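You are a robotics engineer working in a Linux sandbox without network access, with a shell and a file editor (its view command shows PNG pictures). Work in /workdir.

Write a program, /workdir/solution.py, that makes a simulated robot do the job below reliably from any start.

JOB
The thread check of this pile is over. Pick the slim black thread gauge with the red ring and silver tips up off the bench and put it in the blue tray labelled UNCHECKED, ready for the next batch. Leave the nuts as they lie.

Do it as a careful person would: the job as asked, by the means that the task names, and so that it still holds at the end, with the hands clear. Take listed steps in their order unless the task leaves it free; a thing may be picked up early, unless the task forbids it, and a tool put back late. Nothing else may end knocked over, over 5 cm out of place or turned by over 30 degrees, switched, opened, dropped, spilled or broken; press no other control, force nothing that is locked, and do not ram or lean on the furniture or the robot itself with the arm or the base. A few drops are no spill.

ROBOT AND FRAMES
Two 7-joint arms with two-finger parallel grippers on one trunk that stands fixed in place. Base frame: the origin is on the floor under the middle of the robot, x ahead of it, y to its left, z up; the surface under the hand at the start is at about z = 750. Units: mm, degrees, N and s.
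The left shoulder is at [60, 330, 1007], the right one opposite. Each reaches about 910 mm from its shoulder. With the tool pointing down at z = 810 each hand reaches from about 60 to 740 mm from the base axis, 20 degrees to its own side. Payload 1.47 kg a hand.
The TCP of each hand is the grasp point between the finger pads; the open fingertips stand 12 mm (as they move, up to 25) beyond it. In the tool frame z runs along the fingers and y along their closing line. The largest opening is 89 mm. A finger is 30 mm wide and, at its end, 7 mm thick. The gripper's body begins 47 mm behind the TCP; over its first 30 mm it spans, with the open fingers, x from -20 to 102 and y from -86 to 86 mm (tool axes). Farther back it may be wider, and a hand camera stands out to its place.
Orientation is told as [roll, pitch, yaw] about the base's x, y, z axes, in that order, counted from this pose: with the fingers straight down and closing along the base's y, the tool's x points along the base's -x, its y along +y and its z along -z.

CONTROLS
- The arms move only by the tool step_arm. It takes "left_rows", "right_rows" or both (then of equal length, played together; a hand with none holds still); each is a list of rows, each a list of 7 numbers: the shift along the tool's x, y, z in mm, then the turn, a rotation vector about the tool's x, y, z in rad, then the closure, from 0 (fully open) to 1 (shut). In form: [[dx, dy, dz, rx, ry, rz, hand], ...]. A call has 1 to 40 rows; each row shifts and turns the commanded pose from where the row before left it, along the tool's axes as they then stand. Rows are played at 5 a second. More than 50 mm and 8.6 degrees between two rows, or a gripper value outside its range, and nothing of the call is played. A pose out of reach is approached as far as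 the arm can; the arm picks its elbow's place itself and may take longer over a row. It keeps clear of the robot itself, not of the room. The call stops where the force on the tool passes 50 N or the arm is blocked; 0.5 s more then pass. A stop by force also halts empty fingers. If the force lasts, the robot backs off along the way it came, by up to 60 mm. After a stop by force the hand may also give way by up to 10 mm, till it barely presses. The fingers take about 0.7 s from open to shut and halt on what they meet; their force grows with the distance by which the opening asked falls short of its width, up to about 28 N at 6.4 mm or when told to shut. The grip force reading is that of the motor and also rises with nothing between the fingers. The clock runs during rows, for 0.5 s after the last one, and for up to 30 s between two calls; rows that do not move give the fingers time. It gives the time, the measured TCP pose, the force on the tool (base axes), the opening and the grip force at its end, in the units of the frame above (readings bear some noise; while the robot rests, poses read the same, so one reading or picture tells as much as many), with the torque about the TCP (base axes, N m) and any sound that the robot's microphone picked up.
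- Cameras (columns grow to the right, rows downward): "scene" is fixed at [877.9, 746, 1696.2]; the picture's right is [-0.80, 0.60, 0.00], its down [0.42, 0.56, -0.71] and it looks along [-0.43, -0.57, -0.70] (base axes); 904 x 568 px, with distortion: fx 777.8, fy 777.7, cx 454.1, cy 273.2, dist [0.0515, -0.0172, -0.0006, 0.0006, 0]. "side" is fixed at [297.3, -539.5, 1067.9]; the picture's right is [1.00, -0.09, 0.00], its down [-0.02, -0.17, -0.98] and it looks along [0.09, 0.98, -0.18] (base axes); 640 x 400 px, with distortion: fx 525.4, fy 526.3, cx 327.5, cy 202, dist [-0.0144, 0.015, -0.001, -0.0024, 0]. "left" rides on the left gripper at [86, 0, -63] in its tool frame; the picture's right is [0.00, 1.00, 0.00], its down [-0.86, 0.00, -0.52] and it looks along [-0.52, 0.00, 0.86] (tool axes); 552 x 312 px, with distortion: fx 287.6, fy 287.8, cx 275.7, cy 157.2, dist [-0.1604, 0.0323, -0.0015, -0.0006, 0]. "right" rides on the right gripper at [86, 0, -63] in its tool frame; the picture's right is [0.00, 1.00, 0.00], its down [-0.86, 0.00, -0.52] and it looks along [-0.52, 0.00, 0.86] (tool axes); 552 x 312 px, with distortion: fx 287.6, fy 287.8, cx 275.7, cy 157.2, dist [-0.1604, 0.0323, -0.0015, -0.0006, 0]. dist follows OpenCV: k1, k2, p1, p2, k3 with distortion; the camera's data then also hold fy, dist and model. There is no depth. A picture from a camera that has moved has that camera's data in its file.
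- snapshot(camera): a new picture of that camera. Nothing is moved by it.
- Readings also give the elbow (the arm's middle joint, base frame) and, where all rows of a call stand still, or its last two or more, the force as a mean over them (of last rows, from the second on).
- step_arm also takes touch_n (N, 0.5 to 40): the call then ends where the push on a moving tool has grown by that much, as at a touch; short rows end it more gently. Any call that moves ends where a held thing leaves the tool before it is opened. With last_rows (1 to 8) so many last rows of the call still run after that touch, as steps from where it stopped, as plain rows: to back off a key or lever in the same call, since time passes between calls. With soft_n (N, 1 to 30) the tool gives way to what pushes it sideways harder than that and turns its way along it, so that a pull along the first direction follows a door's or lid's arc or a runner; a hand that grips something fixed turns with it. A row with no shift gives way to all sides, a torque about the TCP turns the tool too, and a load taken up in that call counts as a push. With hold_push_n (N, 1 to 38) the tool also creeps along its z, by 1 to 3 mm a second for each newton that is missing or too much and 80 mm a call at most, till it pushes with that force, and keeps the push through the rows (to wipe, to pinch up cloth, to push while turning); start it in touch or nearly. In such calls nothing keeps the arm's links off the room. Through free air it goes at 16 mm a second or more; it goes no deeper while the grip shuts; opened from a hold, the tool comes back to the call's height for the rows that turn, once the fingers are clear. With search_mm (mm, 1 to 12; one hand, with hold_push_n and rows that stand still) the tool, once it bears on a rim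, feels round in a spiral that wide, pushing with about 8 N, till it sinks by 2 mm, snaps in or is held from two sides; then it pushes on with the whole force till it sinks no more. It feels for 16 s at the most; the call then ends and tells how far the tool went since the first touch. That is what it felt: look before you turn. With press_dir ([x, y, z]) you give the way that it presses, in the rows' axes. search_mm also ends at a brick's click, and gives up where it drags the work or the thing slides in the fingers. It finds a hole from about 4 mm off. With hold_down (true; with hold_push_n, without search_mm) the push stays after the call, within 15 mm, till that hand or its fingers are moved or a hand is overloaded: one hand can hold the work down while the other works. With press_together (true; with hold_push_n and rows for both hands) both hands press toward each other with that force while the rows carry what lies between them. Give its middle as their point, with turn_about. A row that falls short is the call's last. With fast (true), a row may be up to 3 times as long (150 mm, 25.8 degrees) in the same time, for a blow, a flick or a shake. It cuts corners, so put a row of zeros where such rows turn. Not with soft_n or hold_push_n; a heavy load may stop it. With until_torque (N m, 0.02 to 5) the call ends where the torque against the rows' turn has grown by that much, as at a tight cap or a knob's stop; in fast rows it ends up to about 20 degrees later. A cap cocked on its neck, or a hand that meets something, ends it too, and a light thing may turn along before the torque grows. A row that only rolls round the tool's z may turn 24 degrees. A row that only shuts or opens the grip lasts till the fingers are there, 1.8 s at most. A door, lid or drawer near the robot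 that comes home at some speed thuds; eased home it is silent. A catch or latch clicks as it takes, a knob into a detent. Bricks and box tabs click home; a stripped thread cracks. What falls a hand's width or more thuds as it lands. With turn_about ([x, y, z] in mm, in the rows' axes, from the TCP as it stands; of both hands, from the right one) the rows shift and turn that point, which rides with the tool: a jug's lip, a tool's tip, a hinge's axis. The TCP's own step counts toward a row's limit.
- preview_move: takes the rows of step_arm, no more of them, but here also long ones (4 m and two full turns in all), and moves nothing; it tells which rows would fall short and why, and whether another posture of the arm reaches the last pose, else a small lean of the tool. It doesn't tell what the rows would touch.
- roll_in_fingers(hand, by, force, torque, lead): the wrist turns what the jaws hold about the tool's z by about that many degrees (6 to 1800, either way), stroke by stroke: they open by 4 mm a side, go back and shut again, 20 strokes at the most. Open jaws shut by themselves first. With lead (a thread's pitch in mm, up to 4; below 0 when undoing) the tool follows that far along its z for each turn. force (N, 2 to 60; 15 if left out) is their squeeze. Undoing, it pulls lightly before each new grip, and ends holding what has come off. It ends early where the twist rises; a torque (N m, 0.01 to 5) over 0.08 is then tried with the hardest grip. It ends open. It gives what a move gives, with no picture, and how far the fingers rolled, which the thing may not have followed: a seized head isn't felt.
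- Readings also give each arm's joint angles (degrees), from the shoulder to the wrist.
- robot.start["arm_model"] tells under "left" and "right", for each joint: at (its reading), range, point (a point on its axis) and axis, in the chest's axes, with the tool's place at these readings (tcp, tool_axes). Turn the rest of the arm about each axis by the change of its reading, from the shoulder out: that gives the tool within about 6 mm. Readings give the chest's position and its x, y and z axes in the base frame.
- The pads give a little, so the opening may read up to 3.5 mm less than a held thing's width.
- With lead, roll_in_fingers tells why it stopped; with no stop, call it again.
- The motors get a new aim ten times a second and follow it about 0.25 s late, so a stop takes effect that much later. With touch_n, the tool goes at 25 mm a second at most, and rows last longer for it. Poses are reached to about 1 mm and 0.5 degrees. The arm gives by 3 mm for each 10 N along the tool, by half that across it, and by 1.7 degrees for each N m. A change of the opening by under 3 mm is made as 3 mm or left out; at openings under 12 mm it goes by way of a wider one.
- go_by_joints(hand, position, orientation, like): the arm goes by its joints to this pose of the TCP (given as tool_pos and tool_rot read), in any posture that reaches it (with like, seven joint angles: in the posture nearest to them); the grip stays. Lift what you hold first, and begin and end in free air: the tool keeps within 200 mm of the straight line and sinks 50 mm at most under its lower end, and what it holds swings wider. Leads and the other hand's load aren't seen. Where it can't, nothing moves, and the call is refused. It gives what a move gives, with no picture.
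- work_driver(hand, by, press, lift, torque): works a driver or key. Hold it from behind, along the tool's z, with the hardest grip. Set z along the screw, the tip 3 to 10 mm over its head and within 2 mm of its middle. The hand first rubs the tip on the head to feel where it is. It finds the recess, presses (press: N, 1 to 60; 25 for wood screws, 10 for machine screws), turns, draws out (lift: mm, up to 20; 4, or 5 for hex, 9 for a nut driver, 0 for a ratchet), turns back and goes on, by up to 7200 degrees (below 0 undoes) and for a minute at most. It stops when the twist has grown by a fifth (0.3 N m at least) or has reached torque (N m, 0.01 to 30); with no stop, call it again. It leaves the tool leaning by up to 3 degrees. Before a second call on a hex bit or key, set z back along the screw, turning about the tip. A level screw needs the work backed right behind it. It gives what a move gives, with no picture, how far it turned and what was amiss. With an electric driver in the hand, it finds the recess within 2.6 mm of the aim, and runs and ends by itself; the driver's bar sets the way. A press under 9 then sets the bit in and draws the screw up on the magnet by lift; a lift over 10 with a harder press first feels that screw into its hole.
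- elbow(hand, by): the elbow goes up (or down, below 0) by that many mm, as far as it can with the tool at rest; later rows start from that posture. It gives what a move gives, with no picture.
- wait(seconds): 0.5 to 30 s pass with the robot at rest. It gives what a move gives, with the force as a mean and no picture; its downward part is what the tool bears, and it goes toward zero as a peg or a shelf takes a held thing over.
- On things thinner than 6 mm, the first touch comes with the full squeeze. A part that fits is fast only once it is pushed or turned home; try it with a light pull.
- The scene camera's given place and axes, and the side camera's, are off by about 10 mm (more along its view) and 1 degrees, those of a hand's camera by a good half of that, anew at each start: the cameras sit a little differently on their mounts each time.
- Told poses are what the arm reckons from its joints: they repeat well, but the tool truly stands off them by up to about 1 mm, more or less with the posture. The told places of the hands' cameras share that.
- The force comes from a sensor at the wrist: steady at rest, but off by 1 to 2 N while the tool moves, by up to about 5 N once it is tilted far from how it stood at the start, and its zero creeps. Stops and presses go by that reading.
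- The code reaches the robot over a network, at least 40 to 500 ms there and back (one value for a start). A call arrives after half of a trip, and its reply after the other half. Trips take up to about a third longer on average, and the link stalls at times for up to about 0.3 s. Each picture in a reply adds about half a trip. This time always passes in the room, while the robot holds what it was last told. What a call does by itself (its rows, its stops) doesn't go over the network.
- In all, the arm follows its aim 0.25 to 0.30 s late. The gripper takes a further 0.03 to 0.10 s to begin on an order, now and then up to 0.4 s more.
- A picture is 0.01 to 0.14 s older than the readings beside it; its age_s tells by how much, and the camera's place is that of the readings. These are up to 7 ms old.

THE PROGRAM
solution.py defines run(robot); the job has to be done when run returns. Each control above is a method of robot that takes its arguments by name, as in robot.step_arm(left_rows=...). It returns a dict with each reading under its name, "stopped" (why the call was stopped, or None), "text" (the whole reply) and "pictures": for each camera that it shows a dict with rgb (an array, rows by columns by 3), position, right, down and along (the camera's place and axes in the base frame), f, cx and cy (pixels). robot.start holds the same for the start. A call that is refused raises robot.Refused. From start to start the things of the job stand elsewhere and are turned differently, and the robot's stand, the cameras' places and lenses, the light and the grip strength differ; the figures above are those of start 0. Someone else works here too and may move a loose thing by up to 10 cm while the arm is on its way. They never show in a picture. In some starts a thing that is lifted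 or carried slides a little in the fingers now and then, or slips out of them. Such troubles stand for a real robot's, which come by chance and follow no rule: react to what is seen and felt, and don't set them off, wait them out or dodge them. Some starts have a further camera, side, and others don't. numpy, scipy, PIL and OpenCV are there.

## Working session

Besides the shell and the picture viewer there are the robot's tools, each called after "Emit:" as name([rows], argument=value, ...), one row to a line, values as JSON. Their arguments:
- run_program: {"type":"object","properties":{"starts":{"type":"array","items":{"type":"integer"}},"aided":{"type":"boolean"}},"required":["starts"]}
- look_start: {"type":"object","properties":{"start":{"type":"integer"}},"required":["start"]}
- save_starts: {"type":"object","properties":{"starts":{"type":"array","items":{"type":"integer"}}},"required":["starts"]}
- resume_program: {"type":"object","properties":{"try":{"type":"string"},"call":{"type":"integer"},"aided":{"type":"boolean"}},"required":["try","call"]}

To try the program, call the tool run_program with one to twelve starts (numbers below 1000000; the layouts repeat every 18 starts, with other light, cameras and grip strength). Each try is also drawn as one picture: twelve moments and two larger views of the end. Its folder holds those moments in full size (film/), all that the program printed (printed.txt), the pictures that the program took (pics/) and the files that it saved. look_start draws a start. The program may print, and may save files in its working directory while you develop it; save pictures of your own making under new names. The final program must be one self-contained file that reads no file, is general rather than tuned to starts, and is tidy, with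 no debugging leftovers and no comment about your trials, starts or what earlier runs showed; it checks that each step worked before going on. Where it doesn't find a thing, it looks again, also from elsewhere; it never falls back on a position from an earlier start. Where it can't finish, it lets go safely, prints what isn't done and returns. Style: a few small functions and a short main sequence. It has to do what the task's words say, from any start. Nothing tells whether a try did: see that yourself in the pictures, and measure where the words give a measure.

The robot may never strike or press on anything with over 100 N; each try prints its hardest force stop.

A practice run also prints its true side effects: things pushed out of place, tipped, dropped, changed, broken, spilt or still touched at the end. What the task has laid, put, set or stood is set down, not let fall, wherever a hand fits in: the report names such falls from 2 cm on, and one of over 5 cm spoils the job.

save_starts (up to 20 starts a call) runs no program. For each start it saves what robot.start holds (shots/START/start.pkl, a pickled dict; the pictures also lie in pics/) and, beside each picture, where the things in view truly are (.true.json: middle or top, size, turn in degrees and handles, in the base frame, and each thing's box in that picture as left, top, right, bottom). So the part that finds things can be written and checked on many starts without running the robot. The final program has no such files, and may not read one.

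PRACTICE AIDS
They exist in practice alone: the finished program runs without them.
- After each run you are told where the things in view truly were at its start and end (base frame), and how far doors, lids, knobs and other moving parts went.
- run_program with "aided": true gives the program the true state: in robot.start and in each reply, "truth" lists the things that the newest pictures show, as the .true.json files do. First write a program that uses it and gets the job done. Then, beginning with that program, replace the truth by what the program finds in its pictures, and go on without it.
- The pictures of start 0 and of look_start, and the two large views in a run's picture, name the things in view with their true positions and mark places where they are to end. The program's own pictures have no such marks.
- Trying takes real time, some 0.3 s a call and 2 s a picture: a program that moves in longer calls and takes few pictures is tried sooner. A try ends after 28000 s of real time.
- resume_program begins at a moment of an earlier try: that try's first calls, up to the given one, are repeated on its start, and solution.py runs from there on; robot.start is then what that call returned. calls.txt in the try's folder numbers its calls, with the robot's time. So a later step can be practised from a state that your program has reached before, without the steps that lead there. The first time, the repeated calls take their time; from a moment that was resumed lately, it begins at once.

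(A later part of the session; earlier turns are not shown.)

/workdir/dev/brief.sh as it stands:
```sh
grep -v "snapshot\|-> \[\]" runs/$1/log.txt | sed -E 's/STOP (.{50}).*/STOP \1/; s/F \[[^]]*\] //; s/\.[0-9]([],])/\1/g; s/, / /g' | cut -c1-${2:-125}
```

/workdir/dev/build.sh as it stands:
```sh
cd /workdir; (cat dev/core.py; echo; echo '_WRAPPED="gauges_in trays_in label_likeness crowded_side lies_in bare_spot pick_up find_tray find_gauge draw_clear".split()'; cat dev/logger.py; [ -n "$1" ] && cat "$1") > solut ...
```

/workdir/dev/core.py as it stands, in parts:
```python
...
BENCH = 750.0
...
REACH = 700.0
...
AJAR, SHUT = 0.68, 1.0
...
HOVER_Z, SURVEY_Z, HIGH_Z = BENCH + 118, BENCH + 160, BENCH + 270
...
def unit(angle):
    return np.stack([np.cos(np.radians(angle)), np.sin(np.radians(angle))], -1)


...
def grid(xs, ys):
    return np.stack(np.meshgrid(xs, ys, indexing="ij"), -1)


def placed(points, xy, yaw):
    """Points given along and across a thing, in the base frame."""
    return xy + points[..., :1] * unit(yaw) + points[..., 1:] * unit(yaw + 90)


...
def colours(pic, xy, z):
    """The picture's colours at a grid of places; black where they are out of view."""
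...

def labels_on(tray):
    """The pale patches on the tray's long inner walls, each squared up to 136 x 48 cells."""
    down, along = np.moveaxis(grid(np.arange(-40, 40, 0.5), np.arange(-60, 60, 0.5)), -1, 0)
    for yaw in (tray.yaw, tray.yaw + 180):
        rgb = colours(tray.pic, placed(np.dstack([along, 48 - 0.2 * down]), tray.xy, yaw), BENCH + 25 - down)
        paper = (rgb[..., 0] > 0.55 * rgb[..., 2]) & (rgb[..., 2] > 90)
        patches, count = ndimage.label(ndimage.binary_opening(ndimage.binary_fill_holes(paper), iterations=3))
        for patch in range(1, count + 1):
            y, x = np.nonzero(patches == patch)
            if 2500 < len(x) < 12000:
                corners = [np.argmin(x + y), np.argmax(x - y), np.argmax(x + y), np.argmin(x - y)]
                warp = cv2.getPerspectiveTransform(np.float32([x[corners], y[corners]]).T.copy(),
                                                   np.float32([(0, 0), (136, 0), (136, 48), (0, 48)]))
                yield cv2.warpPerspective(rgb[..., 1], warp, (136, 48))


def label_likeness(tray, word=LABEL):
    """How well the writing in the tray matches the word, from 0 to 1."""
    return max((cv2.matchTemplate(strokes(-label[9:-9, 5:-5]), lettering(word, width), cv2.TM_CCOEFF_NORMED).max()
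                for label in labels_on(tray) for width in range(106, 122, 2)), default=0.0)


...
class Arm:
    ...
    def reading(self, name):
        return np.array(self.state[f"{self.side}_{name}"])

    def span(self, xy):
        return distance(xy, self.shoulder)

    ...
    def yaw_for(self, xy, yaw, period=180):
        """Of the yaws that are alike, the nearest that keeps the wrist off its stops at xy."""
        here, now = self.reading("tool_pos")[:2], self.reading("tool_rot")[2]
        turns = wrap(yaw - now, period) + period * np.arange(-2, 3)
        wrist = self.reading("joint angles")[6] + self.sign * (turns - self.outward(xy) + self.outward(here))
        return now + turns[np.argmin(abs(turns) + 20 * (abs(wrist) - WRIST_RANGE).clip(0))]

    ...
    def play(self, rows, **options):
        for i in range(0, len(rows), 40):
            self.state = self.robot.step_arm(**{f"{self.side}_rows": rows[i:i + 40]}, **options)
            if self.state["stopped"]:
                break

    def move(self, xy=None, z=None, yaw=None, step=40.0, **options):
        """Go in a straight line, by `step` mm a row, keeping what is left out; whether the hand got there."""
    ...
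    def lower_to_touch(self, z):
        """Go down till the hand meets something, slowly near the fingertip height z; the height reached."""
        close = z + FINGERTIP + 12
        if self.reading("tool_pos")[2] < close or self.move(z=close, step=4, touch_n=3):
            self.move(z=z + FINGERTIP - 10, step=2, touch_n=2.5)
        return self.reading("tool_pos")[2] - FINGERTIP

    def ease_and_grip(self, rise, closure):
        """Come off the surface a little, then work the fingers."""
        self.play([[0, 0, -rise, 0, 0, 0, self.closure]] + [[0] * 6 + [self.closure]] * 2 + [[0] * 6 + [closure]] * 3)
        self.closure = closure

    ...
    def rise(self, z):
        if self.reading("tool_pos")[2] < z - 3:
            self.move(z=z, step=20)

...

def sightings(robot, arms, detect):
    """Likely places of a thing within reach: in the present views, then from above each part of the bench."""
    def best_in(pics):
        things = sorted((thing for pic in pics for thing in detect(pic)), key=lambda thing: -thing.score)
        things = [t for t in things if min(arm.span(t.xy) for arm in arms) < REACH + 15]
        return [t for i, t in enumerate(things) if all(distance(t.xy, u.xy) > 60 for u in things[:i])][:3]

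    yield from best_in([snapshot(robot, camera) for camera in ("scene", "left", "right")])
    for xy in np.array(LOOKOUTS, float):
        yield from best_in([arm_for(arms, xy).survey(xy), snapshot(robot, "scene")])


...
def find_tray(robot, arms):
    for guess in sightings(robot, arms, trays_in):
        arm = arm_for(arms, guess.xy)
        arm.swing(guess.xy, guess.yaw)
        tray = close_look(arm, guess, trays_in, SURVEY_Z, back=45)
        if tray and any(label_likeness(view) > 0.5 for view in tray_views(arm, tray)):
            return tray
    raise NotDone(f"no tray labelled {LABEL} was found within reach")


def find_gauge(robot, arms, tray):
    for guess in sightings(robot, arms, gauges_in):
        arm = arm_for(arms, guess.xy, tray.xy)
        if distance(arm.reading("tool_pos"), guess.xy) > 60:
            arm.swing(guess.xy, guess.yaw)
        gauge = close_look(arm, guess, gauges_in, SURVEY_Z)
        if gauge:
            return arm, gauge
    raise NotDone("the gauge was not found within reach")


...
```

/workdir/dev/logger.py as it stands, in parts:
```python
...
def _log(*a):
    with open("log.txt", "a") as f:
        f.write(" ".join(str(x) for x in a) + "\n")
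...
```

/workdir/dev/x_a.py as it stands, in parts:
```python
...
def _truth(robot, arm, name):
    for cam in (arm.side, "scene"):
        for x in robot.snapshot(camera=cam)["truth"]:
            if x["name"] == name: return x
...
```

```bash
cd /workdir && python - <<'E'
s=open('dev/core.py').read()
a=s.index('def labels_on'); b=s.index('def label_likeness')
s=s[:a]+'''def squared_up(image, mask):
    """Each label-sized patch of the mask, cut from the image and stretched to 136 x 48 cells."""
    patches, count = ndimage.label(ndimage.binary_opening(ndimage.binary_fill_holes(mask), iterations=3))
    for patch in range(1, count + 1):
        y, x = np.nonzero(patches == patch)
        if 2500 < len(x) < 12000:
            corners = [np.argmin(x + y), np.argmax(x - y), np.argmax(x + y), np.argmin(x - y)]
            warp = cv2.getPerspectiveTransform(np.float32([x[corners], y[corners]]).T.copy(),
                                               np.float32([(0, 0), (136, 0), (136, 48), (0, 48)]))
            yield cv2.warpPerspective(image, warp, (136, 48))


def labels_on(tray):
    """Pictures of the pale patches on the tray's two long inner walls."""
    down, along = np.moveaxis(grid(np.arange(-40, 40, 0.5), np.arange(-60, 60, 0.5)), -1, 0)
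    for yaw in (tray.yaw, tray.yaw + 180):
        wall = placed(np.dstack([along, 48 - 0.2 * down]), tray.xy, yaw)
        red, green, blue = np.moveaxis(colours(tray.pic, wall, BENCH + 25 - down), -1, 0)
        for paleness in (0.42, 0.55, 0.72):
            yield from squared_up(green, (red > paleness * blue) & (blue > 90))


'''+s[b:]
s=s.replace('def sightings(robot, arms, detect):','def sightings(robot, arms, detect, least):')
s=s.replace("things = [t for t in things if min(arm.span(t.xy) for arm in arms) < REACH + 15]","things = [t for t in things if t.score > least and min(arm.span(t.xy) for arm in arms) < REACH + 15]")
s=s.replace('sightings(robot, arms, trays_in)','sightings(robot, arms, trays_in, 0.65)').replace('sightings(robot, arms, gauges_in)','sightings(robot, arms, gauges_in, 0.4)')
s=s.replace('label_likeness(view) > 0.5 ','label_likeness(view) > 0.45 ')
open('dev/core.py','w').write(s)
E
python dev/t4.py; python dev/t7.py label
```

```text
('wide', np.True_) 162 [0.   0.   0.11 0.21 0.4  0.65 0.82] rim [0.4  0.51 0.86 0.97 0.99] [(0.74, 10, 0.7), (0.75, 34, 0.92), (0.79, 31, 0.79), (0.82, 4, 0.64)]
('wide', np.False_) 196 [0.   0.   0.   0.09 0.14 0.19 0.26] rim [0.35 0.36 0.4  0.54 0.66] [(0.22, 100047, 0.35), (0.25, 23, 0.43), (0.26, 9, 0.38), (0.26, 21, 0.38)]
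('close', np.True_) 72 [0.2  0.31 0.55 0.63 0.73 0.82 0.84] rim [0.47 0.58 0.73 0.97 0.98] [(0.2, 15, 0.7), (0.25, 6, 0.74), (0.3, 7, 0.57), (0.31, 3, 0.83), (0.31, 4, 0.85), (0.37, 8, 0.73)]
('close', np.False_) 3 [0.09 0.09 0.11 0.13 0.16 0.19 0.2 ] rim [0.36 0.36 0.38 0.38 0.38] [(0.09, 21, 0.36), (0.13, 7, 0.38), (0.2, 5, 0.38)]
base 52 [0.45 0.48 0.49 0.52 0.6 ] err [0. 0. 0.] 007_start7016/pics/007_right.png
dark 52 [0.32 0.35 0.47 0.51 0.6 ] err [0. 0. 0.] 006_start21/pics/080_right.png
bright 52 [0.27 0.27 0.27 0.34 0.53] err [0. 0. 0.] 006_start28/pics/040_right.png
warm 52 [0.4  0.43 0.47 0.51 0.6 ] err [0. 0. 0.] 006_start21/pics/080_right.png
cool 52 [0.45 0.45 0.47 0.49 0.59] err [0. 0. 0.] 007_start7016/pics/007_right.png
green 52 [0.45 0.49 0.5  0.51 0.59] err [0. 0. 0.] 007_start7016/pics/007_right.png
blur 52 [0.31 0.36 0.36 0.37 0.43] err [0. 0. 0.] 006_start21/pics/083_right.png
noise 52 [0.41 0.44 0.45 0.46 0.59] err [0. 0. 0.] 007_start7016/pics/007_right.png
```

```bash
cd /workdir && cat dev/x_inject.py > dev/x_a.py; cat >> dev/x_a.py <<'E'
_put2 = put_in_tray
_once = [1]
def put_in_tray(arm, tray):
    kind, *args = _CASES[_N]
    if _once and kind == "shift":
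        _once.pop()
        tray = tray._replace(xy=placed(np.array(args, float), tray.xy, arm.yaw_for(tray.xy, tray.yaw)))
    if _once and kind == "lay":
        _once.pop()
        along, across, turn, shove = args
        here = arm.reading("tool_pos")[:2]
        yaw = tray.yaw if unit(tray.yaw) @ (here - tray.xy) > 0 else tray.yaw + 180
        sign = 1 if unit(yaw + 90) @ (here - tray.xy) > 0 else -1
        t = _truth(arm.robot, arm, "unchecked nuts tray")
        xy = placed(np.array([along, sign * across]), np.array(t["centre"][:2]), yaw)
        arm.move(xy, HOVER_Z, arm.yaw_for(xy, yaw + turn), step=25)
        arm.lower_to_touch(BENCH); arm.ease_and_grip(1, 0.8); arm.rise(HOVER_Z); arm.closure = SHUT
        if shove:
            f = yaw - sign * 90
            arm.move(xy - 12 * unit(f), yaw=arm.yaw_for(xy, f, 360)); arm.lower_to_touch(BENCH + 9)
            arm.play([[-3, 0, 0, 0, 0, 0, SHUT]] * (shove // 3), hold_push_n=4); arm.rise(HOVER_Z)
        arm.play([[0] * 6 + [1.0]] * 4)
        g = _truth(arm.robot, arm, "thread gauge"); t = _truth(arm.robot, arm, "unchecked nuts tray")
        _log("DROPPED", g and (g["centre"], g["yaw"], g["tilt"]), "tray", t["centre"], t["yaw"])
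    return _put2(arm, tray)
_CASES = {18: ("shift", 95, 0), 19: ("shift", -95, 0), 20: ("shift", 60, 75), 22: ("lay", 0, 90, 90, 0), 25: ("lay", 118, 0, 0, 0), 24: ("lay", 0, 92, 0, 27), 30: ("lay", 0, 38, 90, 0)}
E
bash dev/build.sh dev/x_a.py
```

```text
(no output)
```

Emit:
run_program(starts=[18,19,20,22,25,24,30], aided=true)

```text
start 18: the program ran to its end; ended at 51 s after 35 calls; force stops 0; side effects: none; picture: runs/013_start18/film.png
truly, at the start (base frame, mm): thread gauge middle [576.0, 173.0, 754.0], turned 168.0 degrees; unchecked nuts tray middle [377.0, 136.0, 772.0], turned -7.0 degrees; coupling nut middle [540.0, 384.0, 764.0], turned 137.0 degrees; coupling nut middle [512.0, 404.0, 755.0], turned -25.0 degrees; coupling nut middle [538.0, 432.0, 755.0], turned 44.0 degrees; coupling nut middle [533.0, 410.0, 755.0], turned 3.0 degrees; coupling nut middle [522.0, 357.0, 763.0], turned -35.0 degrees; coupling nut middle [524.0, 394.0, 754.0], turned -163.0 degrees; coupling nut middle [557.0, 448.0, 754.0], turned -40.0 degrees; coupling nut middle [516.0, 378.0, 754.0], turned 5.0 degrees; coupling nut middle [553.0, 417.0, 754.0], turned -148.0 degrees; coupling nut middle [543.0, 499.0, 754.0], turned 157.0 degrees; coupling nut middle [547.0, 399.0, 754.0], turned 24.0 degrees; coupling nut middle [564.0, 440.0, 755.0], turned -40.0 degrees; coupling nut middle [538.0, 385.0, 754.0], turned 7.0 degrees; coupling nut middle [568.0, 429.0, 755.0], turned -38.0 degrees
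truly, at the end (base frame, mm): thread gauge middle [378.0, 134.0, 758.0], turned 83.0 degrees; unchecked nuts tray middle [377.0, 136.0, 772.0], turned -7.0 degrees; coupling nut middle [478.0, 265.0, 754.0], turned 75.0 degrees; coupling nut middle [462.0, 284.0, 754.0], turned 38.0 degrees; coupling nut middle [498.0, 258.0, 755.0], turned 110.0 degrees; coupling nut middle [496.0, 276.0, 754.0], turned 82.0 degrees; coupling nut middle [501.0, 336.0, 754.0], turned 174.0 degrees; coupling nut middle [541.0, 312.0, 754.0], turned 30.0 degrees; coupling nut middle [516.0, 335.0, 754.0], turned 33.0 degrees; coupling nut middle [530.0, 326.0, 755.0], turned 145.0 degrees; coupling nut middle [504.0, 357.0, 754.0], turned 29.0 degrees; coupling nut middle [522.0, 357.0, 763.0], turned -35.0 degrees; coupling nut middle [547.0, 329.0, 754.0], turned -171.0 degrees; coupling nut middle [517.0, 355.0, 755.0], turned 34.0 degrees; coupling nut middle [559.0, 321.0, 755.0], turned 10.0 degrees; coupling nut middle [536.0, 349.0, 754.0], turned -135.0 degrees
ok

start 19: the program ran to its end; ended at 53 s after 38 calls; force stops 0; side effects: none; picture: runs/013_start19/film.png
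truly, at the start (base frame, mm): thread gauge middle [576.0, 123.0, 754.0], turned 168.0 degrees; unchecked nuts tray middle [392.0, -70.0, 772.0], turned -111.0 degrees; coupling nut middle [462.0, 234.0, 754.0], turned 38.0 degrees; coupling nut middle [478.0, 215.0, 754.0], turned 75.0 degrees; coupling nut middle [498.0, 208.0, 755.0], turned 110.0 degrees; coupling nut middle [496.0, 226.0, 754.0], turned 82.0 degrees; coupling nut middle [501.0, 286.0, 754.0], turned 174.0 degrees; coupling nut middle [516.0, 285.0, 754.0], turned 33.0 degrees; coupling nut middle [522.0, 307.0, 763.0], turned -35.0 degrees; coupling nut middle [530.0, 276.0, 755.0], turned 145.0 degrees; coupling nut middle [541.0, 262.0, 754.0], turned 30.0 degrees; coupling nut middle [504.0, 307.0, 754.0], turned 29.0 degrees; coupling nut middle [517.0, 305.0, 755.0], turned 34.0 degrees; coupling nut middle [557.0, 291.0, 763.0], turned 34.0 degrees; coupling nut middle [547.0, 279.0, 754.0], turned -171.0 degrees; coupling nut middle [536.0, 299.0, 754.0], turned -135.0 degrees
truly, at the end (base frame, mm): thread gauge middle [393.0, -72.0, 758.0], turned 159.0 degrees; unchecked nuts tray middle [392.0, -70.0, 772.0], turned -111.0 degrees; yellow rubber band middle [572.0, -93.0, 751.0]; black cord middle [599.0, -179.0, 751.0]; coupling nut middle [498.0, 208.0, 755.0], turned 110.0 degrees; coupling nut middle [478.0, 215.0, 754.0], turned 75.0 degrees; clear bag of steel balls middle [681.0, -185.0, 762.0]; coupling nut middle [462.0, 234.0, 754.0], turned 38.0 degrees; coupling nut middle [496.0, 226.0, 754.0], turned 82.0 degrees; reject tray middle [640.0, -720.0, 772.0], turned -90.0 degrees; coupling nut middle [541.0, 262.0, 754.0], turned 30.0 degrees; mobile phone middle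 [645.0, -350.0, 754.0], turned -80.0 degrees; coupling nut middle [530.0, 276.0, 755.0], turned 145.0 degrees; coupling nut middle [501.0, 286.0, 754.0], turned 174.0 degrees; coupling nut middle [516.0, 285.0, 754.0], turned 33.0 degrees; coupling nut middle [581.0, 256.0, 755.0], turned 128.0 degrees
ok

start 20: the program ran to its end; ended at 54 s after 37 calls; force stops 0; side effects: none; picture: runs/013_start20/film.png
truly, at the start (base frame, mm): thread gauge middle [626.0, 123.0, 754.0], turned 168.0 degrees; unchecked nuts tray middle [454.0, 73.0, 772.0], turned 115.0 degrees; coupling nut middle [562.0, 354.0, 755.0], turned -25.0 degrees; coupling nut middle [572.0, 307.0, 763.0], turned -35.0 degrees; coupling nut middle [554.0, 307.0, 754.0], turned 29.0 degrees; coupling nut middle [590.0, 334.0, 764.0], turned 137.0 degrees; coupling nut middle [566.0, 328.0, 754.0], turned 5.0 degrees; coupling nut middle [574.0, 344.0, 754.0], turned -163.0 degrees; coupling nut middle [551.0, 286.0, 754.0], turned 174.0 degrees; coupling nut middle [567.0, 305.0, 755.0], turned 34.0 degrees; coupling nut middle [583.0, 360.0, 755.0], turned 3.0 degrees; coupling nut middle [580.0, 321.0, 755.0], turned -158.0 degrees; coupling nut middle [588.0, 382.0, 755.0], turned 44.0 degrees; coupling nut middle [588.0, 335.0, 754.0], turned 7.0 degrees; coupling nut middle [566.0, 285.0, 754.0], turned 33.0 degrees; coupling nut middle [597.0, 349.0, 754.0], turned 24.0 degrees
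truly, at the end (base frame, mm): thread gauge middle [456.0, 71.0, 758.0], turned -156.0 degrees; unchecked nuts tray middle [454.0, 73.0, 772.0], turned 115.0 degrees; coupling nut middle [528.0, 215.0, 754.0], turned 75.0 degrees; coupling nut middle [548.0, 208.0, 755.0], turned 110.0 degrees; coupling nut middle [512.0, 234.0, 754.0], turned 38.0 degrees; coupling nut middle [546.0, 226.0, 754.0], turned 82.0 degrees; coupling nut middle [591.0, 262.0, 754.0], turned 30.0 degrees; coupling nut middle [551.0, 286.0, 754.0], turned 174.0 degrees; coupling nut middle [580.0, 276.0, 755.0], turned 145.0 degrees; yellow rubber band middle [622.0, -93.0, 751.0]; coupling nut middle [566.0, 285.0, 754.0], turned 33.0 degrees; coupling nut middle [597.0, 279.0, 754.0], turned -171.0 degrees; coupling nut middle [609.0, 271.0, 755.0], turned 10.0 degrees; coupling nut middle [631.0, 256.0, 755.0], turned 128.0 degrees; coupling nut middle [554.0, 307.0, 754.0], turned 29.0 degrees; coupling nut middle [572.0, 307.0, 763.0], turned -35.0 degrees
ok

start 22: the program ran to its end; ended at 76 s after 56 calls; force stops 0; side effects: none; picture: runs/013_start22/film.png
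truly, at the start (base frame, mm): thread gauge middle [626.0, 123.0, 754.0], turned 168.0 degrees; unchecked nuts tray middle [465.0, -78.0, 772.0], turned -156.0 degrees; coupling nut middle [512.0, 234.0, 754.0], turned 38.0 degrees; coupling nut middle [528.0, 215.0, 754.0], turned 75.0 degrees; coupling nut middle [546.0, 226.0, 754.0], turned 82.0 degrees; coupling nut middle [548.0, 208.0, 755.0], turned 110.0 degrees; coupling nut middle [551.0, 286.0, 754.0], turned 174.0 degrees; coupling nut middle [554.0, 307.0, 754.0], turned 29.0 degrees; coupling nut middle [572.0, 307.0, 763.0], turned -35.0 degrees; coupling nut middle [566.0, 285.0, 754.0], turned 33.0 degrees; coupling nut middle [567.0, 305.0, 755.0], turned 34.0 degrees; coupling nut middle [580.0, 276.0, 755.0], turned 145.0 degrees; coupling nut middle [591.0, 262.0, 754.0], turned 30.0 degrees; coupling nut middle [566.0, 328.0, 754.0], turned 5.0 degrees; coupling nut middle [586.0, 299.0, 754.0], turned -135.0 degrees; coupling nut middle [607.0, 291.0, 763.0], turned 34.0 degrees
truly, at the end (base frame, mm): thread gauge middle [431.0, 9.0, 776.0], turned 162.0 degrees; unchecked nuts tray middle [467.0, -81.0, 772.0], turned -156.0 degrees; coupling nut middle [564.0, 626.0, 754.0], turned 170.0 degrees; mobile phone middle [695.0, -350.0, 754.0], turned -80.0 degrees; black cord middle [649.0, -179.0, 751.0]; coupling nut middle [590.0, 615.0, 754.0], turned -141.0 degrees; coupling nut middle [586.0, 487.0, 754.0], turned -136.0 degrees; coupling nut middle [612.0, 514.0, 754.0], turned 135.0 degrees; coupling nut middle [608.0, 486.0, 754.0], turned 162.0 degrees; yellow rubber band middle [622.0, -93.0, 751.0]; coupling nut middle [628.0, 518.0, 754.0], turned 171.0 degrees; coupling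 nut middle [593.0, 449.0, 754.0], turned 157.0 degrees; clear bag of steel balls middle [731.0, -185.0, 762.0]; small carton front flap middle [860.0, -241.0, 871.0], turned to -0.0 degrees (shut 0.0, open 170.0); coupling nut middle [588.0, 382.0, 755.0], turned 44.0 degrees; coupling nut middle [626.0, 426.0, 755.0], turned -44.0 degrees
truly, parts that move: small carton front flap turns from 0 (shut) to 170 (open) degrees: -0 at the start, -0 to -0 on the way, -0 at the end
the gauge was not found within reach

start 25: the program ran to its end; ended at 69 s after 56 calls; force stops 0; side effects: none; picture: runs/013_start25/film.png
truly, at the start (base frame, mm): thread gauge middle [576.0, 73.0, 754.0], turned 168.0 degrees; unchecked nuts tray middle [433.0, -205.0, 772.0], turned -104.0 degrees; black cord middle [599.0, -229.0, 751.0]; yellow rubber band middle [572.0, -143.0, 751.0]; coupling nut middle [478.0, 165.0, 754.0], turned 75.0 degrees; coupling nut middle [462.0, 184.0, 754.0], turned 38.0 degrees; coupling nut middle [498.0, 158.0, 755.0], turned 110.0 degrees; coupling nut middle [496.0, 176.0, 754.0], turned 82.0 degrees; clear bag of steel balls middle [681.0, -235.0, 762.0]; coupling nut middle [501.0, 236.0, 754.0], turned 174.0 degrees; mobile phone middle [645.0, -400.0, 754.0], turned -80.0 degrees; coupling nut middle [516.0, 235.0, 754.0], turned 33.0 degrees; coupling nut middle [541.0, 212.0, 754.0], turned 30.0 degrees; coupling nut middle [530.0, 226.0, 755.0], turned 145.0 degrees; coupling nut middle [522.0, 257.0, 763.0], turned -35.0 degrees; coupling nut middle [504.0, 257.0, 754.0], turned 29.0 degrees
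truly, at the end (base frame, mm): thread gauge middle [444.0, -204.0, 758.0], turned 180.0 degrees; unchecked nuts tray middle [433.0, -207.0, 772.0], turned -104.0 degrees; yellow rubber band middle [572.0, -143.0, 751.0]; black cord middle [599.0, -229.0, 751.0]; clear bag of steel balls middle [681.0, -235.0, 762.0]; mobile phone middle [645.0, -400.0, 754.0], turned -80.0 degrees; coupling nut middle [543.0, 399.0, 754.0], turned 157.0 degrees; small carton front flap middle [810.0, -291.0, 871.0], turned to -0.0 degrees (shut 0.0, open 170.0); tall clear plastic bag middle [830.0, -286.0, 900.0]; coupling nut middle [498.0, 158.0, 755.0], turned 110.0 degrees; coupling nut middle [576.0, 376.0, 755.0], turned -44.0 degrees; coupling nut middle [478.0, 165.0, 754.0], turned 75.0 degrees; small brown carton middle [830.0, -290.0, 811.0], turned -90.0 degrees; coupling nut middle [557.0, 348.0, 754.0], turned -40.0 degrees; coupling nut middle [538.0, 332.0, 755.0], turned 44.0 degrees; coupling nut middle [590.0, 368.0, 755.0], turned -131.0 degrees
truly, parts that move: small carton front flap turns from 0 (shut) to 170 (open) degrees: -0 at the start, -0 to -0 on the way, -0 at the end
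ok

start 24: the program ran to its end; ended at 154 s after 107 calls; force stops 0; side effects: none; picture: runs/013_start24/film.png
truly, at the start (base frame, mm): thread gauge middle [676.0, 123.0, 754.0], turned 168.0 degrees; unchecked nuts tray middle [522.0, -69.0, 772.0], turned -21.0 degrees; coupling nut middle [562.0, 234.0, 754.0], turned 38.0 degrees; coupling nut middle [578.0, 215.0, 754.0], turned 75.0 degrees; coupling nut middle [598.0, 208.0, 755.0], turned 110.0 degrees; coupling nut middle [596.0, 226.0, 754.0], turned 82.0 degrees; coupling nut middle [601.0, 286.0, 754.0], turned 174.0 degrees; coupling nut middle [616.0, 285.0, 754.0], turned 33.0 degrees; coupling nut middle [604.0, 307.0, 754.0], turned 29.0 degrees; coupling nut middle [622.0, 307.0, 763.0], turned -35.0 degrees; coupling nut middle [630.0, 276.0, 755.0], turned 145.0 degrees; coupling nut middle [617.0, 305.0, 755.0], turned 34.0 degrees; coupling nut middle [641.0, 262.0, 754.0], turned 30.0 degrees; yellow rubber band middle [672.0, -93.0, 751.0]; coupling nut middle [616.0, 328.0, 754.0], turned 5.0 degrees; coupling nut middle [636.0, 299.0, 754.0], turned -135.0 degrees
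truly, at the end (base frame, mm): thread gauge middle [548.0, -10.0, 754.0], turned -111.0 degrees; unchecked nuts tray middle [526.0, -63.0, 772.0], turned -22.0 degrees; black cord middle [699.0, -179.0, 751.0]; mobile phone middle [745.0, -350.0, 754.0], turned -80.0 degrees; coupling nut middle [636.0, 487.0, 754.0], turned -136.0 degrees; yellow rubber band middle [672.0, -93.0, 751.0]; coupling nut middle [662.0, 514.0, 754.0], turned 135.0 degrees; coupling nut middle [658.0, 486.0, 754.0], turned 162.0 degrees; coupling nut middle [643.0, 449.0, 754.0], turned 157.0 degrees; clear bag of steel balls middle [781.0, -185.0, 762.0]; coupling nut middle [678.0, 518.0, 754.0], turned 171.0 degrees; coupling nut middle [638.0, 382.0, 755.0], turned 44.0 degrees; coupling nut middle [612.0, 354.0, 755.0], turned -25.0 degrees; coupling nut middle [657.0, 398.0, 754.0], turned -40.0 degrees; coupling nut middle [676.0, 426.0, 755.0], turned -44.0 degrees; coupling nut middle [633.0, 360.0, 755.0], turned 3.0 degrees
the gauge was not found within reach

start 30: the program ran to its end; ended at 75 s after 57 calls; force stops 0; side effects: none; picture: runs/013_start30/film.png
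truly, at the start (base frame, mm): thread gauge middle [626.0, 173.0, 754.0], turned 168.0 degrees; unchecked nuts tray middle [438.0, -8.0, 772.0], turned 174.0 degrees; coupling nut middle [512.0, 284.0, 754.0], turned 38.0 degrees; coupling nut middle [528.0, 265.0, 754.0], turned 75.0 degrees; coupling nut middle [546.0, 276.0, 754.0], turned 82.0 degrees; coupling nut middle [548.0, 258.0, 755.0], turned 110.0 degrees; coupling nut middle [551.0, 336.0, 754.0], turned 174.0 degrees; coupling nut middle [566.0, 335.0, 754.0], turned 33.0 degrees; coupling nut middle [572.0, 357.0, 763.0], turned -35.0 degrees; coupling nut middle [554.0, 357.0, 754.0], turned 29.0 degrees; coupling nut middle [580.0, 326.0, 755.0], turned 145.0 degrees; coupling nut middle [567.0, 355.0, 755.0], turned 34.0 degrees; coupling nut middle [591.0, 312.0, 754.0], turned 30.0 degrees; coupling nut middle [586.0, 349.0, 754.0], turned -135.0 degrees; coupling nut middle [597.0, 329.0, 754.0], turned -171.0 degrees; coupling nut middle [566.0, 378.0, 754.0], turned 5.0 degrees
truly, at the end (base frame, mm): thread gauge middle [441.0, 0.0, 758.0], turned -122.0 degrees; unchecked nuts tray middle [439.0, -7.0, 772.0], turned 174.0 degrees; yellow rubber band middle [622.0, -43.0, 751.0]; black cord middle [649.0, -129.0, 751.0]; coupling nut middle [548.0, 258.0, 755.0], turned 110.0 degrees; coupling nut middle [528.0, 265.0, 754.0], turned 75.0 degrees; coupling nut middle [512.0, 284.0, 754.0], turned 38.0 degrees; coupling nut middle [546.0, 276.0, 754.0], turned 82.0 degrees; clear bag of steel balls middle [731.0, -135.0, 762.0]; coupling nut middle [591.0, 312.0, 754.0], turned 30.0 degrees; coupling nut middle [580.0, 326.0, 755.0], turned 145.0 degrees; coupling nut middle [551.0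, 336.0, 754.0], turned 174.0 degrees; coupling nut middle [566.0, 335.0, 754.0], turned 33.0 degrees; coupling nut middle [631.0, 306.0, 755.0], turned 128.0 degrees; coupling nut middle [609.0, 321.0, 755.0], turned 10.0 degrees; coupling nut middle [597.0, 329.0, 754.0], turned -171.0 degrees
ok
```

```bash
cd /workdir && grep -H "DROPPED\|STAGED\|crowded" runs/013_*/log.txt | cut -c10-
```

```text
start22/log.txt:DROPPED ([431.0, 9.0, 776.0], 162.0, 123) tray [467.0, -81.0, 772.0] -156.0
start24/log.txt:DROPPED ([549.0, -10.0, 754.0], -111.0, 90) tray [521.0, -71.0, 772.0] -21.0
start25/log.txt:DROPPED ([463.0, -84.0, 776.0], 170.0, 123) tray [432.0, -207.0, 772.0] -104.0
start30/log.txt:DROPPED ([440.0, 10.0, 778.0], 169.0, 59) tray [438.0, -7.0, 772.0] 174.0
```

```bash
cd /workdir && for r in 013_start22 013_start24; do echo == $r; bash dev/brief.sh $r 100 | sed -n '/DROPPED/,$p' | grep -v SWING | head -34; ls runs/$r/pics | grep png | grep -v scene | tail -22 | tr '\n' ' '; done
```

```text
== 013_start22
DROPPED ([431 9 776] 162 123) tray [467 -81 772] -156.0
48.5 left 3 [428 3 909] [-0 0 113] gap 27.9 J [37 8 5 118 -1 55 -24] 
000_left.png 000_right.png 000_side.png 002_left.png 003_right.png 008_right.png 010_left.png 011_right.png 016_left.png 018_left.png 021_left.png 029_left.png 037_left.png 038_left.png 041_left.png 042_right.png 044_left.png 049_right.png 052_right.png 057_left.png 060_left.png 064_right.png == 013_start24
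DROPPED ([549 -10 754] -111 90) tray [521 -71 772] -21.0
70.0 left 3 [549 3 910] [-0 0 -111] gap 28.0 J [54 28 -25 92 12 63 95] 
   gauges_in -> [T(0.56 [556.8  12] 158)]
   gauges_in -> [T(0.72 [550.4 -14] 159)]
74.8 left 12 [551 -14 910] [0 -0 159] gap 28.0 J [42 28 -8 89 4 64 11] 
   gauges_in -> [T(0.42 [547.5  -8] 159)]
   find_gauge -> [left T(0.42 [547.5  -8] 159)]
   trays_in -> [T(0.55 [506. -70.] 159)]
   lies_in -> False
77.0 left 2 [546 -9 868] [0 0 158] gap 28.0 J [43 29 -10 94 6 57 10] 
   pick_up -> False
78.9 left 3 [546 -9 909] [0 0 158] gap 28.0 J [43 27 -10 91 5 62 10] 
   gauges_in -> [T(0.57 [556.7  12] 159)]
81.5 left 1 [556 12 910] [-0 0 159] gap 28.0 J [42 26 -11 92 5 62 9] 
   gauges_in -> [T(0.64 [547.1  -9] 159)]
83.2 left 1 [547 -8 909] [0 0 158] gap 28.0 J [43 27 -10 91 5 63 10] 
   gauges_in -> [T(0.41 [548.   -9] 159)]
   find_gauge -> [left T(0.41 [548.   -9] 159)]
   trays_in -> [T(0.60 [509. -70.] 159)]
   lies_in -> False
85.3 left 2 [548 -10 868] [0 -0 159] gap 28.0 J [42 30 -9 93 6 57 11] 
   pick_up -> False
87.2 left 3 [548 -9 910] [0 0 159] gap 28.0 J [42 27 -9 90 5 63 11] 
   gauges_in -> [T(0.58 [556.8  12] 159)]
90.5 left 1 [556 12 910] [-0 0 158] gap 28.0 J [41 26 -10 92 4 62 8] 
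   gauges_in -> [T(0.61 [546.  -9.] 159)]
93.0 left 1 [547 -8 909] [0 0 158] gap 28.0 J [42 27 -9 91 4 62 11] 
   gauges_in -> [T(0.43 [547.8  -9] 159)]
   find_gauge -> [left T(0.43 [547.8  -9] 159)]
   trays_in -> [T(0.58 [509. -70.] 159)]
   lies_in -> False
95.4 left 2 [547 -9 868] [0 0 158] gap 28.0 J [42 29 -8 94 5 57 10] 
   pick_up -> False
97.3 left 3 [547 -9 909] [0 0 158] gap 28.0 J [42 27 -8 91 4 63 11] 
062_left.png 064_left.png 067_left.png 070_left.png 071_right.png 073_left.png 076_left.png 078_left.png 081_left.png 082_right.png 084_left.png 086_left.png 089_left.png 099_left.png 101_left.png 102_right.png 104_left.png 108_right.png 112_right.png 116_left.png 120_left.png 124_right.png 
```

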